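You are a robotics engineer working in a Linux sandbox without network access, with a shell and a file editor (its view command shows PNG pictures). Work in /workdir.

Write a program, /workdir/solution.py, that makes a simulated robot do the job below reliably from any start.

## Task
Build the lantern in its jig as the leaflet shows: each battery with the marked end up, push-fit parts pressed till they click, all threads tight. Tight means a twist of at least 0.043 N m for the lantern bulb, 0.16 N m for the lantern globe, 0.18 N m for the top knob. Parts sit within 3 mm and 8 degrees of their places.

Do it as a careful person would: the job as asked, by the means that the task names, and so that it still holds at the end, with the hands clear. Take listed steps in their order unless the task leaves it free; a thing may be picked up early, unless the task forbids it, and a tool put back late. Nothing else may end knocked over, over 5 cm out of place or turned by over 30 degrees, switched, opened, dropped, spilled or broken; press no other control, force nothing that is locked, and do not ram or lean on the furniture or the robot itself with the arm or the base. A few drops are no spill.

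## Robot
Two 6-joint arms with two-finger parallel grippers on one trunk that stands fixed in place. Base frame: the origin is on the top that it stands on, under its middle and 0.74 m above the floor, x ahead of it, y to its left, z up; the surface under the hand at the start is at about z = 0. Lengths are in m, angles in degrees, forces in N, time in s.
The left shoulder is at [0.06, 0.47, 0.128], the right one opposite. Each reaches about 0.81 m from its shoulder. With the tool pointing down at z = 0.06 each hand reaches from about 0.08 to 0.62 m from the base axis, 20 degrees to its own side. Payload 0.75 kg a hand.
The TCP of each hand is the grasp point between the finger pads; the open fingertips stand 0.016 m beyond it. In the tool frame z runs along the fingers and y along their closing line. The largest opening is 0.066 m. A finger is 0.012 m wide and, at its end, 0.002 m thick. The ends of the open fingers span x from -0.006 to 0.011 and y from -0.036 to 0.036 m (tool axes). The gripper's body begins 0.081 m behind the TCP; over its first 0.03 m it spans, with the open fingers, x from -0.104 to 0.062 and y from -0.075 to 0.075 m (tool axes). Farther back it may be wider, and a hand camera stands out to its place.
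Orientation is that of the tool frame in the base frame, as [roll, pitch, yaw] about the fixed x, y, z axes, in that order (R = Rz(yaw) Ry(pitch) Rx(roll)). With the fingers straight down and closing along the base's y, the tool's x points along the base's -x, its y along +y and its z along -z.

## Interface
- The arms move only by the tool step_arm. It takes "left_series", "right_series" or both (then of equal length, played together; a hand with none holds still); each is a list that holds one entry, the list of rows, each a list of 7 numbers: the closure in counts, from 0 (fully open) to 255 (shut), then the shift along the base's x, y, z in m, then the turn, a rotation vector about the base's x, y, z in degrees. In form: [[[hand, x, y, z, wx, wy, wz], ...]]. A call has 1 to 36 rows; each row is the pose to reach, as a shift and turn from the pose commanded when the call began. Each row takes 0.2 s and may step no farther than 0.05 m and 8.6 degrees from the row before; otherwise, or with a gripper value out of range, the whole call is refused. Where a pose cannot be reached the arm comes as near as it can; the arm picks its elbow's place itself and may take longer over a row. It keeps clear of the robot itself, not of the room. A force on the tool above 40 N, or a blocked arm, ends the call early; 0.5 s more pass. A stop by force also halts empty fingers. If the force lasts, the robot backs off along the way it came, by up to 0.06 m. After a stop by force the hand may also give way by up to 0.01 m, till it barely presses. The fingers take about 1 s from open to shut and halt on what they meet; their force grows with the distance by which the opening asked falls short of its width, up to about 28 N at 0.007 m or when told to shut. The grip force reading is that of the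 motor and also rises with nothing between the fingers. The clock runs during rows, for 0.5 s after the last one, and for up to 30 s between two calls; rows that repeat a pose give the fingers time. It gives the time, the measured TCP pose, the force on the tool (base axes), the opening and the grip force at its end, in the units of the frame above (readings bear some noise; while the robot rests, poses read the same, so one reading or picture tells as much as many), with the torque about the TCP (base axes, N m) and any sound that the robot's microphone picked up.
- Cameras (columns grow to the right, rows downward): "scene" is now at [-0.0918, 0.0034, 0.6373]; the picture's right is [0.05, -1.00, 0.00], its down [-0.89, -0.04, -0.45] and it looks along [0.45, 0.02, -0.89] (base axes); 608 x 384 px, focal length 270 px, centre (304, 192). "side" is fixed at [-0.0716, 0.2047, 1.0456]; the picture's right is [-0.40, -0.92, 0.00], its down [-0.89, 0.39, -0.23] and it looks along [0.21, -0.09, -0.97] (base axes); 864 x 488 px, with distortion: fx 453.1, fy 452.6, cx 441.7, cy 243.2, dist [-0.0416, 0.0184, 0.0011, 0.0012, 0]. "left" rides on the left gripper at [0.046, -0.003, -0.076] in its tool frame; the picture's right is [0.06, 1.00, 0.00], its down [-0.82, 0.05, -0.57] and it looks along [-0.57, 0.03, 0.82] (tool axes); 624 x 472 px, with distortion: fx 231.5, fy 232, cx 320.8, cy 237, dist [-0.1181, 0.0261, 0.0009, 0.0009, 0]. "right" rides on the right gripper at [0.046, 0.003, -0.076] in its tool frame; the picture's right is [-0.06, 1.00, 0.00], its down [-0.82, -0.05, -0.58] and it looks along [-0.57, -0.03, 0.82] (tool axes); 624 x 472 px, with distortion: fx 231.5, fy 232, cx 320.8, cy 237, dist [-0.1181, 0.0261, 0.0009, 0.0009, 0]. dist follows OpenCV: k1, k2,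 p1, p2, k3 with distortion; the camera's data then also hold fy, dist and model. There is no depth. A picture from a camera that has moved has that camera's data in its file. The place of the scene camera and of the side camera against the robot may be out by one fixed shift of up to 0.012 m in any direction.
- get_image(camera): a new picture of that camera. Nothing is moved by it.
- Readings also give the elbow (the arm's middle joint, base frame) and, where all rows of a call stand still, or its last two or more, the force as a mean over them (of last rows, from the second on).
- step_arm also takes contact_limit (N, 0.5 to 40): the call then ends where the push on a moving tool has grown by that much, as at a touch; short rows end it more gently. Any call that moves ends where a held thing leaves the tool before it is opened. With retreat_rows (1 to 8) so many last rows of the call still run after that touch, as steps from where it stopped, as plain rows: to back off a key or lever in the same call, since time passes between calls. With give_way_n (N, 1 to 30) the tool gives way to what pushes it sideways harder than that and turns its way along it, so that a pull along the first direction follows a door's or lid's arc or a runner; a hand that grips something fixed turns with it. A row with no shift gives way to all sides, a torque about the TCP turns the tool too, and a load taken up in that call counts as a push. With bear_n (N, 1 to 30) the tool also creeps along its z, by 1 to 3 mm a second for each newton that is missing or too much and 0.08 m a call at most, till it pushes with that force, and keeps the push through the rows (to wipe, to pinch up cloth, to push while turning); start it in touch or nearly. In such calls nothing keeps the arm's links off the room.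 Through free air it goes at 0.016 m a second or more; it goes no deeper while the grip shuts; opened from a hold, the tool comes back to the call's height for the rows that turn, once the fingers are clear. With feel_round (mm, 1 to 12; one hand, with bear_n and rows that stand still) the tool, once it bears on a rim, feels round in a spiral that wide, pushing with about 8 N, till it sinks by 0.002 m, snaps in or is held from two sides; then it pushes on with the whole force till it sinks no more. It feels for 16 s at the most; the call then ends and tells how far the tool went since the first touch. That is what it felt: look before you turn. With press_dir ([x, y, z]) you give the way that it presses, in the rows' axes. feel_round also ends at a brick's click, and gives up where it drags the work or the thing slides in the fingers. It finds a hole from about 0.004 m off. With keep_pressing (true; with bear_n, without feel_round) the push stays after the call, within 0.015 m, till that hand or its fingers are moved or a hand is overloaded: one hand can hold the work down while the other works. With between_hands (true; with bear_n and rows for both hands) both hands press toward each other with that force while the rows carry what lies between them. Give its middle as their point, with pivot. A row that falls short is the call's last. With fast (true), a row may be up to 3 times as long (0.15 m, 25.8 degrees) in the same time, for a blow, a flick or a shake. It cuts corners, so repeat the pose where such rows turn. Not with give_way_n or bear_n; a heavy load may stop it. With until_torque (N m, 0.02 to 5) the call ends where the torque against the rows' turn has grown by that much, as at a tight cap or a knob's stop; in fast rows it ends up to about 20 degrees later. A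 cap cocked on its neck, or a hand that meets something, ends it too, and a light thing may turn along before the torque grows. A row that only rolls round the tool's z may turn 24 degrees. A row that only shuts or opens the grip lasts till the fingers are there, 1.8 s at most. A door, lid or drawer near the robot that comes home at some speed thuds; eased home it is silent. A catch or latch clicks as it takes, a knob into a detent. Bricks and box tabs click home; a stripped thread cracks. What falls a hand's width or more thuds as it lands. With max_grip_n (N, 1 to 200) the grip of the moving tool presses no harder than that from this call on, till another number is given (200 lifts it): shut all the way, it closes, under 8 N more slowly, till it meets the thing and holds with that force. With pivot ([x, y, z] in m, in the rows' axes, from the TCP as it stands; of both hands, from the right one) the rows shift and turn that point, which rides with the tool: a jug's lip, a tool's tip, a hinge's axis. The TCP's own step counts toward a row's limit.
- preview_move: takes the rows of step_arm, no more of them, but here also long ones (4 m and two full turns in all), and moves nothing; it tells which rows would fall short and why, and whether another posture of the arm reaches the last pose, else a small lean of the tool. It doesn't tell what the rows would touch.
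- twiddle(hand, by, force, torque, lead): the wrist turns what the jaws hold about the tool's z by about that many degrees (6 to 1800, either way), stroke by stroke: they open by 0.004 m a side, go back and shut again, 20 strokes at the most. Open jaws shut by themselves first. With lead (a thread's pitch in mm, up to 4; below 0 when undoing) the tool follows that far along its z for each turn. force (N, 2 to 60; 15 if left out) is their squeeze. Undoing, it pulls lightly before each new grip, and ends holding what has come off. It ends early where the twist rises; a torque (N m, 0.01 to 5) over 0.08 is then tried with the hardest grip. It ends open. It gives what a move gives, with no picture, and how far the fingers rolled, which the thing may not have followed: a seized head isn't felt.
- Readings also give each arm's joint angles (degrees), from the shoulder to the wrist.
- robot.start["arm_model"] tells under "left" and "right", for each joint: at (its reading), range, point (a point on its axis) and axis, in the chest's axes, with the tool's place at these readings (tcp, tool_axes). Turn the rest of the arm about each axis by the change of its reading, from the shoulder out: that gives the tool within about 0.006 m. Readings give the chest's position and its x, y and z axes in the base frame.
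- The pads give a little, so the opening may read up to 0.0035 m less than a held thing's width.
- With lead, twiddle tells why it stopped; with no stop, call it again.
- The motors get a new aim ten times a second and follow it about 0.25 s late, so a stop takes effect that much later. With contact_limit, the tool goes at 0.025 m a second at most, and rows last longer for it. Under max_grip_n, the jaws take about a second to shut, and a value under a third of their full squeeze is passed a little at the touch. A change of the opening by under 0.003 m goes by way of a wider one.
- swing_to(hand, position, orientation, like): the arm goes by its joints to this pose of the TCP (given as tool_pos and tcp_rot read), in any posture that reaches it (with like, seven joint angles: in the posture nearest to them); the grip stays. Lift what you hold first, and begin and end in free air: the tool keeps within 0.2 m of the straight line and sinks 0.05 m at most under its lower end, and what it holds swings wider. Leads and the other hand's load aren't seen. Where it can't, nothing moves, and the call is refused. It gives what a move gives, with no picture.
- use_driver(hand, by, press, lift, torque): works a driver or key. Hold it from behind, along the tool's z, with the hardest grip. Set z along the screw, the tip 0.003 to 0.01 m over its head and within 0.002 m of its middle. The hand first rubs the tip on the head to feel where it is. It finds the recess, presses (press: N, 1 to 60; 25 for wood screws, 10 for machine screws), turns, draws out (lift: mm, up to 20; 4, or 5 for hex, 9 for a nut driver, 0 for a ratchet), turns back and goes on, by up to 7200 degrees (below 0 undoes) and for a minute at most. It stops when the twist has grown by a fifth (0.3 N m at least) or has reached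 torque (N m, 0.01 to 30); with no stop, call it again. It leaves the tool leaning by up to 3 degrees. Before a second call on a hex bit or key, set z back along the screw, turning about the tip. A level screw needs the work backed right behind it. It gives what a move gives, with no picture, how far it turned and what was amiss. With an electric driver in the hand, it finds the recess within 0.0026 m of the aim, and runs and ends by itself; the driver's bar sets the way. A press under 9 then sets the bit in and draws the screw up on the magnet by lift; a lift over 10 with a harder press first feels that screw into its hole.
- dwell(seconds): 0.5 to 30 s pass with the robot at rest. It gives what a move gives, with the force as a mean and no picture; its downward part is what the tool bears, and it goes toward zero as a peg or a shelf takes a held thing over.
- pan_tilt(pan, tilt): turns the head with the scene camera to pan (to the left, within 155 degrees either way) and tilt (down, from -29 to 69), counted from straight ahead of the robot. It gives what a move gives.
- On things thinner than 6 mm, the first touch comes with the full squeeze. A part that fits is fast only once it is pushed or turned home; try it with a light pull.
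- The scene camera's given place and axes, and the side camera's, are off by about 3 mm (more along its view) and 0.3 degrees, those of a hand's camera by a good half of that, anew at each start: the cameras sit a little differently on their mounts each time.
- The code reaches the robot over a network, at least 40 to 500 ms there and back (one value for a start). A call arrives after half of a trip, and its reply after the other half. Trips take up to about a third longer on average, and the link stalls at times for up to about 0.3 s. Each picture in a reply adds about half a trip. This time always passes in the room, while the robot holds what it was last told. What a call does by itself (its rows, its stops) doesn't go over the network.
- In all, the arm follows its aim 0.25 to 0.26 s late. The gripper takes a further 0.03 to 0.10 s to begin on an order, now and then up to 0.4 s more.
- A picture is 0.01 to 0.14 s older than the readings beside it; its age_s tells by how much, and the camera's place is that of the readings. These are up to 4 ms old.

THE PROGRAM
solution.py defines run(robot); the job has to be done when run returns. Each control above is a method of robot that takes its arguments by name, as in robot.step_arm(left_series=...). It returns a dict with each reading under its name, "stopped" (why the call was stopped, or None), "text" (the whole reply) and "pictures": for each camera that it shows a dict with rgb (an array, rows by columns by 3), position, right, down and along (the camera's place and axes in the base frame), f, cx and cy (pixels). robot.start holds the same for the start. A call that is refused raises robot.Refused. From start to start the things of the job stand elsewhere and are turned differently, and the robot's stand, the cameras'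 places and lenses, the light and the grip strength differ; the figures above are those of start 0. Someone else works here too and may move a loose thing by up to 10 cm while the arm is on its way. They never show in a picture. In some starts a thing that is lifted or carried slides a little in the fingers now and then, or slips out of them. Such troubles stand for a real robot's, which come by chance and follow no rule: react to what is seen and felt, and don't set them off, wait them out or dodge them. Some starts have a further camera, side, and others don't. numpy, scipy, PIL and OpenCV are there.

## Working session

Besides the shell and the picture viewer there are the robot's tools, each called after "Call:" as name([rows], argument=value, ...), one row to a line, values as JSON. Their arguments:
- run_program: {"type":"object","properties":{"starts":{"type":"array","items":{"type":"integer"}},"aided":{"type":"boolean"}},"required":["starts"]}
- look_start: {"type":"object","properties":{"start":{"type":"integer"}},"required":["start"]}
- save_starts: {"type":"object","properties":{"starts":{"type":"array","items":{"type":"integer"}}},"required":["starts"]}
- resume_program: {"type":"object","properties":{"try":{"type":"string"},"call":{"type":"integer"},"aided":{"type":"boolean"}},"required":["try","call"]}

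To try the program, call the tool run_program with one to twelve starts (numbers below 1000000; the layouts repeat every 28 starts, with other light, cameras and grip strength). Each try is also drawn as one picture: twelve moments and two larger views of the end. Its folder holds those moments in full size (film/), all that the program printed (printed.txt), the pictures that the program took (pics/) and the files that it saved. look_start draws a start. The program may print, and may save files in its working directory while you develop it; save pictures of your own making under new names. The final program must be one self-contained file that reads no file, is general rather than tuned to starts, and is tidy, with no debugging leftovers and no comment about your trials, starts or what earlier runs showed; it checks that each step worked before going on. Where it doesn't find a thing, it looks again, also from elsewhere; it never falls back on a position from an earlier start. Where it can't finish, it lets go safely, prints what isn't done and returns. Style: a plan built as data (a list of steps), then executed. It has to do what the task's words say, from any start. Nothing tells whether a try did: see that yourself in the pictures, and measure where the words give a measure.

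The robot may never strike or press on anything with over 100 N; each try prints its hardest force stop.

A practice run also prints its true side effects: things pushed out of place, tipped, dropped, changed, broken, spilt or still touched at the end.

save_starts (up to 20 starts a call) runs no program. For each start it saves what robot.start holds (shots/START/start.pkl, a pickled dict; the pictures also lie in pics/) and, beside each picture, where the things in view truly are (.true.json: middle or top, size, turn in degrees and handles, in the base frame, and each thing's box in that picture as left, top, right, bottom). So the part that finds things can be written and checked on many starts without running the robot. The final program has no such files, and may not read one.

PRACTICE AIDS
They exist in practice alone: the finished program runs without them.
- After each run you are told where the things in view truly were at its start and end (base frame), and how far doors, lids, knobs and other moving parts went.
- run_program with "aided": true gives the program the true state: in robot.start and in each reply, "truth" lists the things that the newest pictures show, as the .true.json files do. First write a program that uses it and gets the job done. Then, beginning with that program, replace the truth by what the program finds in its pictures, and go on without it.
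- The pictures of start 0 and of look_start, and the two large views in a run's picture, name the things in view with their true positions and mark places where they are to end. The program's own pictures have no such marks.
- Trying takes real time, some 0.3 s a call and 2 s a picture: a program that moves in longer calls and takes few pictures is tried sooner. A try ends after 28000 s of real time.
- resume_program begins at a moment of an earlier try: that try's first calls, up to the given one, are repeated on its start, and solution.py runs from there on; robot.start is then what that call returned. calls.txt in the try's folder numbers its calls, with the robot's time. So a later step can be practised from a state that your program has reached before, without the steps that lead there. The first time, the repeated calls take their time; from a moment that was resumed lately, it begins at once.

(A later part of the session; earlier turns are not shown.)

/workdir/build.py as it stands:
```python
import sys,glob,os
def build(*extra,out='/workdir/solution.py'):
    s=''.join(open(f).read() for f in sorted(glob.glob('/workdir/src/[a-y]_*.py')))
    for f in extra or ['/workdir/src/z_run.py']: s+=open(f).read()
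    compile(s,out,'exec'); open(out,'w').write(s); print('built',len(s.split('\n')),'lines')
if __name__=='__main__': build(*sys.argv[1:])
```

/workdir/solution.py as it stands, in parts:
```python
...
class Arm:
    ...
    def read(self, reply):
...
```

View /workdir/v/a.png

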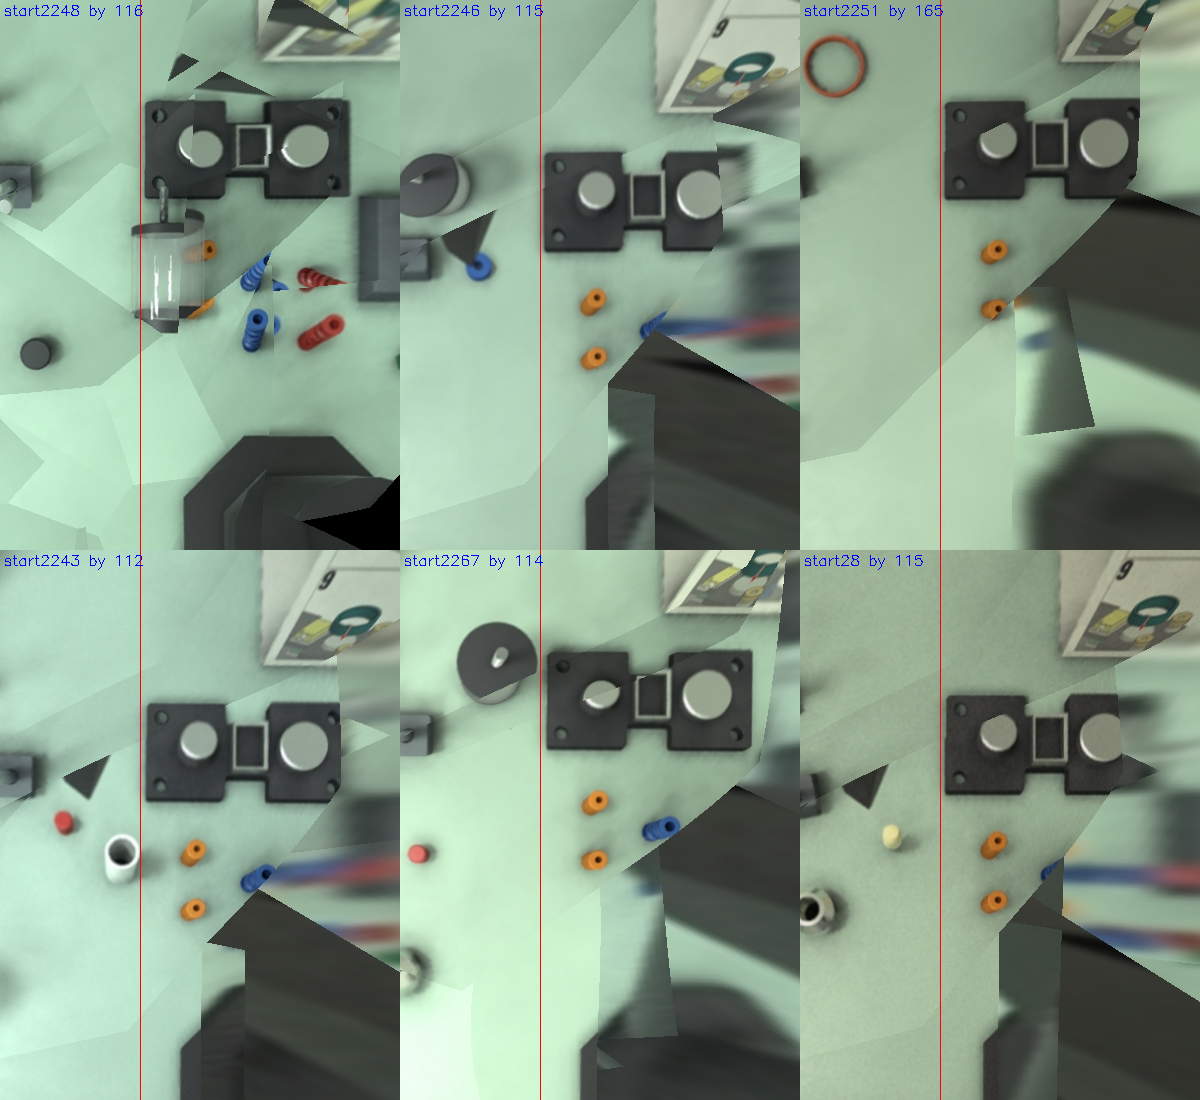

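```bash
cd /workdir && awk '$1>=196 && $1<=226' runs/049_start2247/log.txt | cut -c1-230; echo; awk '$1>=132 && $1<=160' runs/049_start1125/log.txt | cut -c1-260; for f in runs/049_*/log.txt; do echo ${f:9:9} snaps $(grep -c 'heard:.*snap' $f) pops $(grep -c 'heard:.*pop' $f) other $(grep 'heard:' $f | grep -v snap | sed 's/.*heard: \([a-z ,]*\).*/\1/' | tr '\n' ' ') $(grep ' screw ' $f | grep -E 'True' | awk '{print $3"/"$NF}' | tr '\n' ' '); done; cat src/l_screw.py
```

```text
 196  lower True [ 0.4  0.6 -0.5] lags -0.1:5N -1.4:1N -0.2:2N 0.4:1N 0.9:4N 
 199  base [-0.2  0.4 -0. ][-0.  0.  0.] a0.80/341 seen [-0.7  0.6  0.1]
 199  confirm True [-0.7  0.  -0.5][-0.2 -0.3  0. ] a0.93/44 [0.9 1.3 1.8][-2.1  2.4  0.1] a0.43/48 [-0.2 -2.2 -0.4][ 5.6 -0.2 -0.1] a0.46/41 [-1.   0.6  0.1][ 4.7 -7.5 -0.2] a0.53/61
 199 == STEP 3 battery clock 334 real 735 cpu 102
 199 LEG battery right hold 5 lean 60 cost 5.1 [255. 248.  -0.] t0 y50 -> [  88. -132.   16.] t90 y45 cpu 9
 202  sighted battery True [-0.9 -0.5  0.7][-0.1  0.6  0. ] a0.79/99
 202  poles  known a0.77 a0.68
 212  hold [-1.   0.   0.1] [-0.3 -0.  -0.5]  a0.77/60 a0.29/80 a0.27/92 a0.45/98 w 31.9
 212  poles  known a0.77 a0.66
 213    >> stopped in row 6 (right hand): the arm was blocked; the commanded pose is now the measured one
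 213 PRINT battery: the right arm was stopped in row 6 (right hand): the arm was blocked; the commanded pose is now the measured one
 214 REFUGE [254. 248.   1.] t0 y50
 216  hold [-1.1  0.   0.3] [-0.3  0.  -0.5]  a0.78/60 a0.23/92 a0.27/92 a0.40/96 w 31.9
 217  aligned [0.1 0.3 2.9] F [ -1.7 -10.4   0. ]
 220  lower True [0.7 1.3 1.5] lags 2.1:1N 3.5:7N 6.0:6N 
 223  sighted battery True [ 0.5 -0.   0.3][ 0.  -0.2  0. ] a0.86/87
 223  poles  known a0.85 a0.73
 223 LEG battery right hold 4 lean 52 cost 5.1 [255. 248.   1.] t0 y65 -> [118.  82.  16.] t90 y-45 cpu 7
 225  sighted battery True [-0.7  0.3  0.1][ 0.1  0.1 -0.1] a0.84/106
 225  poles  known a0.84 a0.65

 134  sighted battery True [-0.4 -0.1 -0.1][-0.  -0.1  0. ] a0.91/113
 134 LEG battery left hold 4 lean 52 cost 5.2 [196. 396.  -0.] t0 y84 -> [192. 232.  16.] t90 y-135 cpu 11
 136  sighted battery False [-0.1  1.6 -0.2][ 0.2 -0.1 -0.4] a0.50/97 [-0.1  0.8 -0.1][ 0.1 -0.1  6.2] a0.49/96
 136 FIND ['battery'] [195.6 396.1  27.1]
 139 look_at [205. 368.   0.] left
 141 look_at [274. 380.   0.] left
 141 best battery [195. 397.  -0.] t0 y4 0.63 cpu 4
 141 LEG battery left hold 4 lean 52 cost 5.2 [195. 397.  -0.] t0 y79 -> [192. 232.  16.] t90 y-135 cpu 10
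 143  sighted battery True [ 0.3  0.1 -0.1][ 0.1 -0.  -0.1] a0.71/98
 144    >> left hand out of reach, approached as far as the arm can: row 2 (row 2: the arm would meet the robot's body; short by 0.011 m and 1.0 degrees)
 145    >> left hand out of reach, approached as far as the arm can: row 1 (row 1: the arm would meet the robot's body; short by 0.004 m and 1.0 degrees)
 146    >> left hand out of reach, approached as far as the arm can: row 1 (row 1: the arm would meet the robot's body; short by 0.004 m and 1.0 degrees)
 146 PRINT battery: the left arm fell short
 148 LEG battery left hold 9 lean -45 cost 5.3 [196. 397.  -1.] t0 y-41 -> [192. 232.  16.] t90 y-135 cpu 10
 150  sighted battery True [-0.4 -0.6 -0.2][-0.3 -0.2  0.5] a0.56/113
 156  hold [-1.7  0.   1. ] [-0.  -0.9  0.3]  a0.47/104 a0.48/104 a0.36/103 a0.33/103 a0.48/104 a0.47/104 w 31.4
 156  poles  ? a0.48 a0.73
 158  hold [-1.6  0.  -0.4] [ 0.  -0.1  0.4]  a0.62/104 a0.22/98 a0.21/96 a0.11/97 w 31.4
 159  aligned [-0.6  0.3  2. ] F [ 0.1 -1.5  1. ]
start1125 snaps 7 pops 0 other 887.7778395881467/19:0.09 895.7778395881467/4:0.20 710.7972130805458/19:0.16 714.7972130805458/4:0.25 2167.820059755008/19:0.09 2183.820059755008/4:0.29
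start2243 snaps 7 pops 0 other 715.8134065061124/112:0.07 906.8134065061124/19:0.28 910.8134065061124/4:0.27 777.2532756664973/19:0.12 785.2532756664973/4:0.27 492.48218368686236/106:0.07 2162.977871546404/19:0.15 2178.977871546404/4:0.32
start2246 snaps 7 pops 0 other 920.1573389587238/19:0.17 924.1573389587238/4:0.15 781.5536438366794/19:0.12 793.5536438366794/4:0.25 2162.103339822684/19:0.15 2174.103339822684/4:0.30
start2247 snaps 7 pops 0 other 888.1308413325418/19:0.11 892.1308413325418/4:0.10 284.14946736859804/112:0.07 725.8872818020327/19:0.24 729.8872818020327/4:0.27 613.4959899153337/112:0.06 2000.9562854589228/19:0.06 2143.956285458923/19:0.07 2179.956285458923/4:0.27
start2248 snaps 2 pops 0 other thud 907.134365686463/19:0.31 911.134365686463/4:0.27
start2249 snaps 7 pops 0 other 754.1656395071842/19:0.06 900.1656395071842/19:0.21 904.1656395071842/4:0.18 777.4918957080547/19:0.10 789.4918957080547/4:0.25 2156.9766830452427/19:0.14 2168.9766830452427/4:0.27
start2250 snaps 7 pops 0 other 888.0663822218145/19:0.07 904.0663822218145/4:0.11 710.5348467423273/19:0.13 726.5348467423273/4:0.28 2149.2672728029183/10:0.07 2173.2672728029183/4:0.33
start2251 snaps 7 pops 0 other 903.4902665232567/19:0.08 915.4902665232567/4:0.29 708.0378434166346/19:0.08 716.0378434166346/4:0.26 2163.1151724381443/19:0.15 2171.1151724381443/4:0.27
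start2253 snaps 7 pops 0 other 885.1896071484323/19:0.09 893.1896071484323/4:0.10 708.2343642052241/19:0.11 720.2343642052241/4:0.29 2166.5674138944196/19:0.12 2186.5674138944196/4:0.37
start2264 snaps 7 pops 0 other 884.7898251714558/19:0.06 892.7898251714558/4:0.13 707.4638876534458/19:0.11 723.4638876534458/4:0.32 1269.9582069517692/112:0.07 2169.6623084951407/19:0.08 2185.6623084951407/4:0.27
start2266 snaps 7 pops 0 other 883.8148035201223/19:0.07 887.8148035201223/4:0.10 725.8346507150997/19:0.16 733.8346507150997/4:0.28 2163.523088432463/19:0.08 2187.523088432463/4:0.27
start2267 snaps 7 pops 0 other 895.7123585143676/19:0.06 899.7123585143676/4:0.11 719.4451433590634/19:0.27 723.4451433590634/4:0.28 2090.1069168686795/19:0.06 2160.1069168686795/19:0.11 2192.1069168686795/4:0.30


# ---------------------------------------------------------------- threads

class Screwing:
    """Turns a part down its thread by strokes of the wrist, till the twist shows that it is tight."""

    def __init__(self, cell, arm, thing, seat):
        self.cell, self.arm, self.thing, self.seat = cell, arm, thing, seat
        self.part, self.thread = PARTS[thing.kind], THREADS[thing.kind]
        self.turned, self.idle, self.rises, self.tight = 0.0, [0.045], 0, False

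    def stroke_left(self):
        return 166 - self.arm.link.sense * np.degrees(self.arm.command[5])

    def roll(self, degrees):
        """Turns the wrist alone; returns the twist beyond that of running free."""
        arm, count = self.arm, int(abs(degrees) / 20) + 1
        step = np.eye(6)[5] * arm.link.sense * np.radians(degrees) / count
        arm.send([arm.command + step * (i + 1) for i in range(count)])
        return arm.twist - min(np.median(self.idle), 0.07)

    def height(self, further=0.0):
        """How far above its seat the part is, or will be after some more degrees."""
        return self.thread.mouth * max(1 - (self.turned + further) / self.thread.degrees, 0) * MM

    def tool(self, height):
        rot = self.arm.tool[:3, :3]
        return pose(self.seat[:3, 3] + Z * (height + (self.part.tips + 16) * MM), swing(rot[:, 2], -Z) @ rot)

    def begin(self):
        """The first stroke, with the hold that brought the part, if that is true to the axis."""
        arm, degrees = self.arm, min(self.stroke_left(), 270)
        if np.linalg.norm(arm.in_hand[:2, 3]) < 3 * MM and angle_between(arm.in_hand[:3, 2], -Z) < 4:
            arm.straight(shifted(arm.tool, Z * (self.height(degrees) - self.height() - 2.5 * MM)), free=False)
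            self.roll(degrees)
            self.turned += degrees

    def regrip(self):
        """Lets go, turns the wrist back, and takes hold on the thread's axis."""
        arm, thing = self.arm, self.thing
        thing.where = shifted(self.seat, Z * self.height())
        arm.grip(opening_for(thing.kind, 8), max_grip_n=200)
        if np.linalg.norm(arm.miss(self.tool(self.height()))) > 0.01:
            rise = (self.part.top - self.part.tips + 12) * MM
            place = self.tool(self.height() + rise)[:3, 3]
            self.cell.travel(arm, arm.posture(pose(place, tool_down(heading(place - arm.link.shoulder)))))
            arm.settle(self.tool(self.height() + rise - 8 * MM))
        arm.settle(self.tool(self.height() + 0.5 * MM), across=2 * MM, height=4 * MM, degrees=2)
        self.roll(self.stroke_left() - 330)
        arm.settle(self.tool(self.height() + 0.5 * MM), across=0.6 * MM)

    def squeeze(self, newtons, degrees):
        """Shuts the fingers and bears on the part for a turn by so many degrees."""
        arm = self.arm
        arm.grip(0, max_grip_n=newtons)
        if not arm.holds(self.thing.kind):
            arm.grip(0)
        if not arm.holds(self.thing.kind):
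            raise Trouble(f'the fingers closed to {arm.width / MM:.0f} mm on the {self.thing.kind}')
        if degrees:
            arm.straight(shifted(arm.tool, Z * (self.height(degrees) - self.height() - 0.5 * MM)), free=False)

    def back_off(self):
        """After a slip, takes the hand up and away, so that the lantern stands by itself."""
        if self.arm.holds(self.thing.kind):
            self.arm.grip(opening_for(self.thing.kind, 4), max_grip_n=200)
        self.arm.lift((self.part.top - self.part.tips + 15) * MM)

    def run_down(self):
        """Turns the part with a light grip till the twist rises or the fingers slide round it; tells whether they did."""
        while self.turned < 1.5 * self.thread.degrees + 720:
            self.regrip()
            self.squeeze(self.thread.squeeze, 330)
            while self.stroke_left() > 5:
                step = min(self.stroke_left(), 112 if self.turned < self.thread.degrees - 210 else 19)
                self.turned += step
                try:
                    twist = self.roll(step)
                except Slip:
                    self.back_off()
                    self.regrip()
                    return True
                if twist > 0.05:
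                    return True
                self.idle.append(self.arm.twist)
        return False

    def pull_tight(self):
        """Turns on in small steps with the hardest grip; tells whether the part got tight.

        Short of the thread's full length, a twist has to be higher to count, since it may be mere rubbing.
        """
        twists, margin = [], 0.04 if self.turned > self.thread.degrees - 40 else 0.12
        if self.stroke_left() < 90:
            self.regrip()
        self.squeeze(200, 0)
        try:
            while self.stroke_left() > 4 and (len(twists) < 8 or max(twists[-8:]) > 0.05):
                self.turned += 4
                twists.append(self.roll(4))
                if twists[-1] > 1.25 * self.thread.torque + margin:
                    return True
        except Slip:
            self.back_off()
        return sum(twist > self.thread.torque + margin / 2 for twist in twists) >= 3

    def finish(self):
        """Tells whether the part got tight; if not, its thread has not taken and it rests on the mouth."""
        while not self.tight and self.run_down():
            self.tight, self.rises = self.pull_tight(), self.rises + 1
        self.arm.grip(opening_for(self.thing.kind, 8), max_grip_n=200)
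        if self.rises > 3 and not self.tight:
            raise Trouble('it resists, but the fingers cannot pull it tight')
        self.thing.where = shifted(self.seat, Z * self.thread.mouth * MM * (not self.tight))
        return self.tight
```

```bash
cd /workdir && sed -n 60,215p src/f_arm.py; grep -h "was blocked" runs/04[1-9]_*/log.txt | grep '>>' | cut -c1-120; sed -n 209,217p runs/049_start2247/calls.txt; ls runs/049_start2247/film
```

```text
    def chain(self, q):
        """Elbow, wrist, tool pose and forearm rotation, for one posture or an array of them."""
        waist = spin(2, self.sense * q[..., 0])
        elbow = self.shoulder + UPPER * (waist @ spin(1, q[..., 1] + BEND))[..., 2]
        fore = waist @ spin(1, q[..., 1] + q[..., 2]) @ spin(2, self.sense * q[..., 3])
        wrist = elbow + FORE * fore[..., 2]
        tool = np.zeros(q.shape[:-1] + (4, 4))
        tool[..., :3, :3] = fore @ spin(1, q[..., 4]) @ spin(2, self.sense * q[..., 5])
        tool[..., :3, 3], tool[..., 3, 3] = wrist + HAND * tool[..., :3, 2], 1
        return elbow, wrist, tool, fore

    def tool(self, q):
        return self.chain(q)[2]

    def joints(self, tool, near=None):
        """The posture for a tool pose, or None if it is too far away."""
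        x, y, z = tool[:3, 3] - HAND * tool[:3, 2] - self.shoulder
        reach = np.linalg.norm([x, y, z])
        if not 0.1 < reach < UPPER + FORE - 1e-4:
            return None
        fold = np.arccos((reach ** 2 - UPPER ** 2 - FORE ** 2) / (2 * UPPER * FORE))
        lift = np.arctan2(np.hypot(x, y), z) - np.arctan2(FORE * np.sin(fold), UPPER + FORE * np.cos(fold))
        waist = np.arctan2(y, x)
        rot = (spin(2, waist) @ spin(1, lift + fold)).T @ tool[:3, :3]
        q = np.array([waist, lift - BEND, fold + BEND, np.arctan2(rot[1, 2], rot[0, 2]),
                      np.arccos(np.clip(rot[2, 2], -1, 1)), np.arctan2(rot[2, 1], -rot[2, 0])])
        q[[0, 3, 5]] *= self.sense
        if near is not None:
            q[5] = near[5] + wrap(q[5] - near[5], 2 * np.pi)
        return q


class Arm:
    """One arm: its calibration, what it reads, and moves that make up for the joints' friction.

    error holds the six joint offsets, the wrist's sag and the step from the camera's given mount to its real one;
    command is the posture that the motors are taken to aim at, trust how well that is known.
    """

    def __init__(self, robot, name):
        self.robot, self.name = robot, name
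        self.link = Linkage(robot.start, name)
        self.error = np.r_[np.zeros(6), np.radians(0.3), np.zeros(6)]
        self.held, self.in_hand, self.closure, self.heard = None, pose(), 0, set()
        self.read(robot.start)
        self.mount = inverse(self.link.tool(self.q)) @ View(robot.start['pictures'][name]).where
        self.command, self.trust = self.q.copy(), 0.0
        self.foot, self.wariness = Body([rod(94, 0, 73, 'black')], upright(*self.link.shoulder[:2])), 0.0

    def read(self, reply):
        rot = Rotation.from_euler('xyz', reply[self.name + '_tcp_rot'], degrees=True).as_matrix()
        angles = np.radians(np.delete(reply[self.name + '_joint angles'], 2))
        exact = self.link.joints(pose(reply[self.name + '_tool_pos'], rot), angles)
        self.q = angles if exact is None or np.abs(exact - angles).max() > 0.05 else exact
        self.width = reply[self.name + '_grip_width']
        self.force = np.array(reply.get(self.name + '_mean force', reply[self.name + '_ft_force']))
        self.twist = reply[self.name + '_moment'][2]
        self.heard |= {sound for sound in ('snap', 'pop') if re.search('heard:.*' + sound, reply['text'])}
        self.reply = reply

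    def offsets(self, q, error):
        _, _, tool, fore = self.link.chain(q)
        _, pitch, roll = np.array([-tool[1, 2], tool[0, 2], 0]) @ fore * error[6]
        return error[:6] + (0, 0, 0, self.link.sense * roll, pitch, 0)

    def tool_at(self, q, error=None):
        return self.link.tool(q + self.offsets(q, self.error if error is None else error))

    def camera_at(self, q, error=None):
        error = self.error if error is None else error
        return nudged(self.tool_at(q, error) @ self.mount, error[7:])

    @property
    def tool(self):
        return self.tool_at(self.q)

    def posture(self, tool, near=None, margin=0.0):
        """The joint readings at which the real tool has this pose, or None beyond the joints' range."""
        real = self.link.joints(tool, near)
        if real is None:
            return None
        q = real - self.offsets(real, self.error)
        low, high = JOINT_LOW + margin, JOINT_HIGH - margin
        if near is not None:
            low, high = np.minimum(low, near - 0.02), np.maximum(high, near + 0.02)
        return q if np.all((q > low) & (q < high)) else None

    def rows(self, commands, closure):
        origin = self.link.tool(self.command)
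        return [[closure, *(t[:3, 3] - origin[:3, 3]), *np.degrees(turn_of(t[:3, :3] @ origin[:3, :3].T))]
                for t in self.link.tool(np.array(commands))]

    def friction(self, q):
        """By how much each joint's command has to lead for the joint to move."""
        return FRICTION + FRICTION_PER_REACH * np.linalg.norm((self.link.chain(q)[1] - self.link.shoulder)[:2])

    def send(self, commands, **options):
        """Plays joint commands, one a row; a stop on the way is a trouble."""
        rows = [[float(v) for v in row] for row in self.rows(commands, self.closure)]
        try:
            self.read(self.robot.step_arm(**{self.name + '_series': [rows]}, **options))
        except self.robot.Refused as reason:
            raise Trouble(f'the {self.name} arm refused a move: {reason}')
        self.command = np.array(commands[-1])
        text, stopped = self.reply['text'], self.reply['stopped']
        if 'commanded pose is now' in text or 'out of reach' in text:
            self.command, self.trust = self.q.copy(), 0.0
            self.wariness += 3 * MM * ("robot's body" in text)
            if 'left the tool' in text:
                raise Slip(f'the {self.name} hand lost its hold')
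            if 'bear_n' not in options:
                raise Trouble(f'the {self.name} arm was {stopped}') if stopped else Short(f'the {self.name} arm fell short')

    def follow(self, postures, free=True):
        """Runs through postures on straight lines in joint space; in free air it learns from the miss."""
        def lead(before, goal, at):
            return np.sign(goal - before) * (np.abs(goal - before) > np.radians(0.05)) * self.friction(at)

        start, commands = self.q, [self.command]
        aims = [goal + lead(before, goal, goal) for before, goal in zip([start] + list(postures), postures)]
        if free and np.abs(postures[0] - start).max() > 0.01:
            aims.insert(0, start + lead(start, postures[0], start))
        for aim in aims:
            tools = self.link.tool(np.linspace(commands[-1], aim, 11))
            steps = np.array([gap(a, b) for a, b in zip(tools, tools[1:])]) * 10
            size = max(np.linalg.norm(steps[:, :3], axis=1).max() / 0.046, np.linalg.norm(steps[:, 3:], axis=1).max() / 0.14)
            commands += list(np.linspace(commands[-1], aim, int(size) + 2)[1:])
        commands += [aims[-1]] * int(np.abs(commands[-1] - commands[-2]).max() > 0.04)
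        for i in range(1, len(commands), 30):
            self.send(commands[i:i + 30])
        if free:
            self.trust *= np.exp(-np.abs(self.q - start).max() / 0.5)
            moved = np.abs(postures[-1] - ([start] + list(postures))[-2]) > np.radians(0.05)
            self.command = self.command - moved * (postures[-1] - self.q) / (1.2 + self.trust)
            self.trust = min(self.trust + 1, 2.0)

    @insisting
    def straight(self, tool, free=True):
        """Moves the tool on a straight line."""
        start = self.tool
        way = gap(start, tool)
        count = int(max(np.linalg.norm(way[:3]) / 0.04, np.linalg.norm(way[3:]) / 0.14)) + 1
        postures = [self.posture(nudged(start, way * (i + 1) / count), self.q) for i in range(count)]
        if any(q is None for q in postures):
            raise Trouble(f'the {self.name} arm cannot reach there')
        self.follow(postures, free)

    def lift(self, height):
        """Raises the tool by so much, or as far as the arm reaches."""
        tools = [shifted(self.tool, Z * height * share) for share in (1, 0.8, 0.6, 0.4, 0.2)]
        tool = next((tool for tool in tools if self.posture(tool, self.q) is not None), self.tool)
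        for _ in range(3):
            self.straight(tool)
            if self.miss(tool)[2] < 5 * MM:
                return

 213    >> stopped in row 6 (right hand): the arm was blocked; the commanded pose is now the measured one
209 362.0 s step_arm
210 363.3 s step_arm
211 364.5 s step_arm
212 364.6 s get_image
213 366.6 s step_arm
214 367.3 s step_arm
215 368.8 s step_arm
216 368.9 s get_image
217 370.0 s step_arm
00_0s.png
01_40s.png
02_85s.png
03_161s.png
04_232s.png
05_332s.png
06_417s.png
07_577s.png
08_793s.png
09_975s.png
10_1140s.png
11_1314s.png
```

```bash
cd /workdir && python3 build.py && cp solution.py final_v2.py && wc solution.py && python3 -c "import ast;ast.parse(open('solution.py').read())" && grep -n -i -E "debug|trial|truth|open\(|pickle|\.save|imwrite|start [0-9]|run [0-9]|TODO|XXX" solution.py | head -30; awk 'length>120' solution.py | wc -l; grep -n "print(" solution.py | head -40
```

```text
built 2490 lines
  2489  15133 124545 solution.py
30
2277:                print(f'making room: {trouble}')
2297:                print(f'{step.kind}: {trouble}')
2363:        print(f'{thing.kind}: let go in its seat and not seen anywhere else')
2413:                print(f'{thing.kind}: {trouble}')
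2451:                print(trouble)
2487:        print(f'Stopped: {trouble}.')
2489:    print('Not fitted: ' + ', '.join(step.kind for step in to_do) if to_do else 'The lantern is built.')
```

```bash
cd /workdir && diff final_v1.py final_v2.py | head -220; cat polar.py; ls runs | tail -30
```

```text
426a427,428
> # A battery turned over so that it fills the same space, or so that its red part does.
> END_FOR_END, RED_FOR_RED = pose(Z * 61.4 * MM, OVER), pose(Z * 45.9 * MM, OVER)
1028c1030
<     failures: how often each arm and hold went wrong with it.
---
>     failures: how often each arm and hold went wrong with it; poles_known: a close view has told a battery's ends apart.
1033a1036
>         self.poles_known = False
1317a1321,1344
> def band_as_expected(where, view, others):
>     """Whether a view shows a battery's white band at the end where this pose has it; None if it cannot tell.
> 
>     The nearer end is compared with the red beside it, for the red fades where the side mirrors the table.
>     """
>     eye, width, length = apply(inverse(where), view.eye), PARTS['battery'].width, PARTS['battery'].top
>     plus_is_nearer = bool(eye[2] > length / 2 * MM)
>     normals = np.array([about(Z, heading(eye) + aside) @ X for aside in np.linspace(-45, 45, 13)])
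> 
>     def redness(from_end):
>         heights = length - from_end if plus_is_nearer else from_end
>         local = (width / 2 * normals + Z * heights[:, None, None]) * MM
>         facing, points = (unit(eye - local) * normals).sum(axis=-1).ravel(), apply(where, local.reshape(-1, 3))
>         distance, pixels = np.linalg.norm(points - view.eye, axis=1), view.project(points)
>         free = nearest_hit(view.hands + others, view.eye, unit(points - view.eye))[0] > distance - 1 * MM
>         shown = free & view.inside(pixels) & (facing > 0.2) & (distance < 0.2)
>         return np.median(tones_of(view.colours(pixels[shown]).clip(0))[:, 0]) if shown.sum() >= 20 else np.nan
> 
>     end, beside = redness(np.arange(4.0, 13)), redness(np.arange(19.0, 28))
>     if end < min(0.4 * beside, beside - 0.1):
>         return plus_is_nearer
>     return not plus_is_nearer if end > 0.75 * beside > 0.15 else None
> 
> 
1547,1549c1574,1579
<     def best_pose(self, kind, chart, views, upright_only):
<         """How clearly the views show a thing of this kind at its likeliest pose, and that thing; None if nowhere."""
<         spots, tried = [], []
---
>     def best_pose(self, thing, chart, views, upright_only):
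>         """How clearly the views show a thing at its likeliest pose, and a copy of it there; None if nowhere.
> 
>         In doubt, it is taken to rest on the same side as before.
>         """
>         kind, spots, tried = thing.kind, [], []
1553c1583,1584
<             spots += [(score, spot @ rest) for score, spot in matches if score > (0.25 if kind == 'leaflet' else 0.45)]
---
>             doubt = 0.2 * (abs(rest[2, 2] - thing.where[2, 2]) > 0.6)
>             spots += [(score - doubt, spot @ rest) for score, spot in matches if score > (0.25 if kind == 'leaflet' else 0.45)]
1576c1607
<                 offers[thing.kind] = offers.get(thing.kind) or self.best_pose(thing.kind, chart, views, upright_only)
---
>                 offers[thing.kind] = offers.get(thing.kind) or self.best_pose(thing, chart, views, upright_only)
1580c1611
<             thing.where = offers.pop(thing.kind)[1].where
---
>             thing.where, thing.poles_known = offers.pop(thing.kind)[1].where, False
1643a1675,1687
>     def read_poles(self, thing, where, view):
>         """A battery's pose with its ends the way round that a close view shows them; other things keep their pose."""
>         if thing.kind != 'battery':
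>             return where
>         others = self.cell.obstacles(thing)
>         fits = [Fit(Body(thing.solids, at), [view], spread(1, 0.5), others) for at in (where, where @ RED_FOR_RED)]
>         likelier = where if best_fit(fits) is fits[0] else where @ RED_FOR_RED
>         verdict = band_as_expected(likelier, view, others)
>         if verdict is None:
>             return where
>         thing.poles_known = True
>         return likelier if verdict else likelier @ END_FOR_END
> 
1649a1694,1695
>         if seen:
>             thing.where = self.read_poles(thing, thing.where, view)
1905c1951,1955
<         self.measure_hold()
---
>         view = self.measure_hold()
>         seen = inverse(arm.tool) @ self.scout.read_poles(thing, arm.tool @ arm.in_hand, view)
>         if seen[:3, 2] @ arm.in_hand[:3, 2] < 0:
>             self.anchor, arm.in_hand, thing.where = seen, seen, thing.where @ END_FOR_END
>             raise Trouble('the battery is the other way round')
2274a2325,2326
>         if step.kind == 'battery' and not leg.thing.poles_known:
>             raise Trouble("the battery's ends cannot be told apart in this hold")
import sys, glob, json, numpy as np, cv2
from PIL import Image, ImageDraw
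runs=sorted(glob.glob('runs/%s_*'%sys.argv[1]))
tiles=[]
for r in runs:
    fs=sorted(glob.glob(r+'/pics/*_left.png')+glob.glob(r+'/pics/*_right.png'),key=lambda f:int(f.split('/')[-1].split('_')[0]))
    g=[]
    for f in fs:
        H=cv2.cvtColor(cv2.imread(f),cv2.COLOR_BGR2HSV); h=H[100:330,220:420]
        green=((h[...,0]>38)&(h[...,0]<85)&(h[...,1]>100)&(h[...,2]>50)).sum()
        yel=((H[...,0]>12)&(H[...,0]<34)&(H[...,1]>130)&(H[...,2]>90))
        g.append((green,yel[:260,150:480].sum()))
    g=np.array(g)
    k=[i for i in range(len(fs)) if g[i,0]>500 and i>38]
    if not k: print(r,'no disc',g[25:60].tolist()); continue
    j=k[0]-1
    while j>0 and not(g[j,1]>1500 and g[j,0]<300): j-=1
    tiles.append((r[-4:],fs[j]))
n=len(tiles); cols=4
S=Image.new('RGB',(400*cols,340*((n+cols-1)//cols)))
for i,(nm,f) in enumerate(tiles):
    im=Image.open(f).convert('RGB').crop((140,0,500,306)).resize((400,340),Image.LANCZOS)
    ImageDraw.Draw(im).text((3,3),nm+' '+f.split('/')[-1],fill='red'); S.paste(im,(400*(i%cols),340*(i//cols)))
S.save('v/a.png')
047_start30
047_start44
047_start45
047_start46
047_start47
047_start49
047_start59
047_start69
048_start1121
048_start1124
048_start1125
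048_start1132
048_start1134
048_start1135
048_start1140
048_start1142
048_start1143
048_start1145
049_start1125
049_start2243
049_start2246
049_start2247
049_start2248
049_start2249
049_start2250
049_start2251
049_start2253
049_start2264
049_start2266
049_start2267
```

```bash
cd /workdir && awk '{print length}' solution.py | sort -n | tail -3; awk 'length>120' final_v1.py | wc -l; awk 'length>120 {print FILENAME": "FNR": "length}' solution.py | tr '\n' ' '; cat build.py; sed -n 1,40p solution.py
```

```text
127
127
127
29
solution.py: 296: 121 solution.py: 367: 125 solution.py: 383: 121 solution.py: 398: 123 solution.py: 401: 122 solution.py: 682: 127 solution.py: 864: 124 solution.py: 878: 125 solution.py: 1004: 124 solution.py: 1097: 124 solution.py: 1107: 122 solution.py: 1357: 123 solution.py: 1366: 127 solution.py: 1456: 121 solution.py: 1549: 121 solution.py: 1558: 123 solution.py: 1559: 123 solution.py: 1584: 127 solution.py: 1585: 121 solution.py: 1668: 123 solution.py: 1672: 121 solution.py: 1689: 121 solution.py: 1713: 122 solution.py: 1984: 127 solution.py: 1989: 125 solution.py: 2096: 125 solution.py: 2182: 122 solution.py: 2236: 122 solution.py: 2335: 122 solution.py: 2353: 126 import sys,glob,os
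def build(*extra,out='/workdir/solution.py'):
    s=''.join(open(f).read() for f in sorted(glob.glob('/workdir/src/[a-y]_*.py')))
    for f in extra or ['/workdir/src/z_run.py']: s+=open(f).read()
    compile(s,out,'exec'); open(out,'w').write(s); print('built',len(s.split('\n')),'lines')
if __name__=='__main__': build(*sys.argv[1:])
"""Builds the lantern in its jig.

The hands' cameras calibrate both arms on the lantern's base and find the parts by their shapes.
The steps of PLAN are then carried out in order; each is checked by a look, a click or the twist that it takes.
"""
import re
from collections import Counter, namedtuple
from contextlib import suppress
from copy import copy
from functools import cached_property
from itertools import product

import cv2
import numpy as np
from numpy.linalg import inv as inverse
from scipy.sparse.csgraph import shortest_path
from scipy.spatial import ConvexHull
from scipy.spatial.distance import cdist
from scipy.spatial.transform import Rotation

MM = 0.001
X, Y, Z = np.eye(3)


# ---------------------------------------------------------------- poses

def unit(v):
    return v / np.maximum(np.linalg.norm(v, axis=-1, keepdims=True), 1e-12)


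def turn(rotvec):
    return cv2.Rodrigues(np.asarray(rotvec, float))[0]


def turn_of(rot):
    return Rotation.from_matrix(rot).as_rotvec()


def about(axis, degrees):
    return turn(np.asarray(axis) * np.radians(degrees))
```

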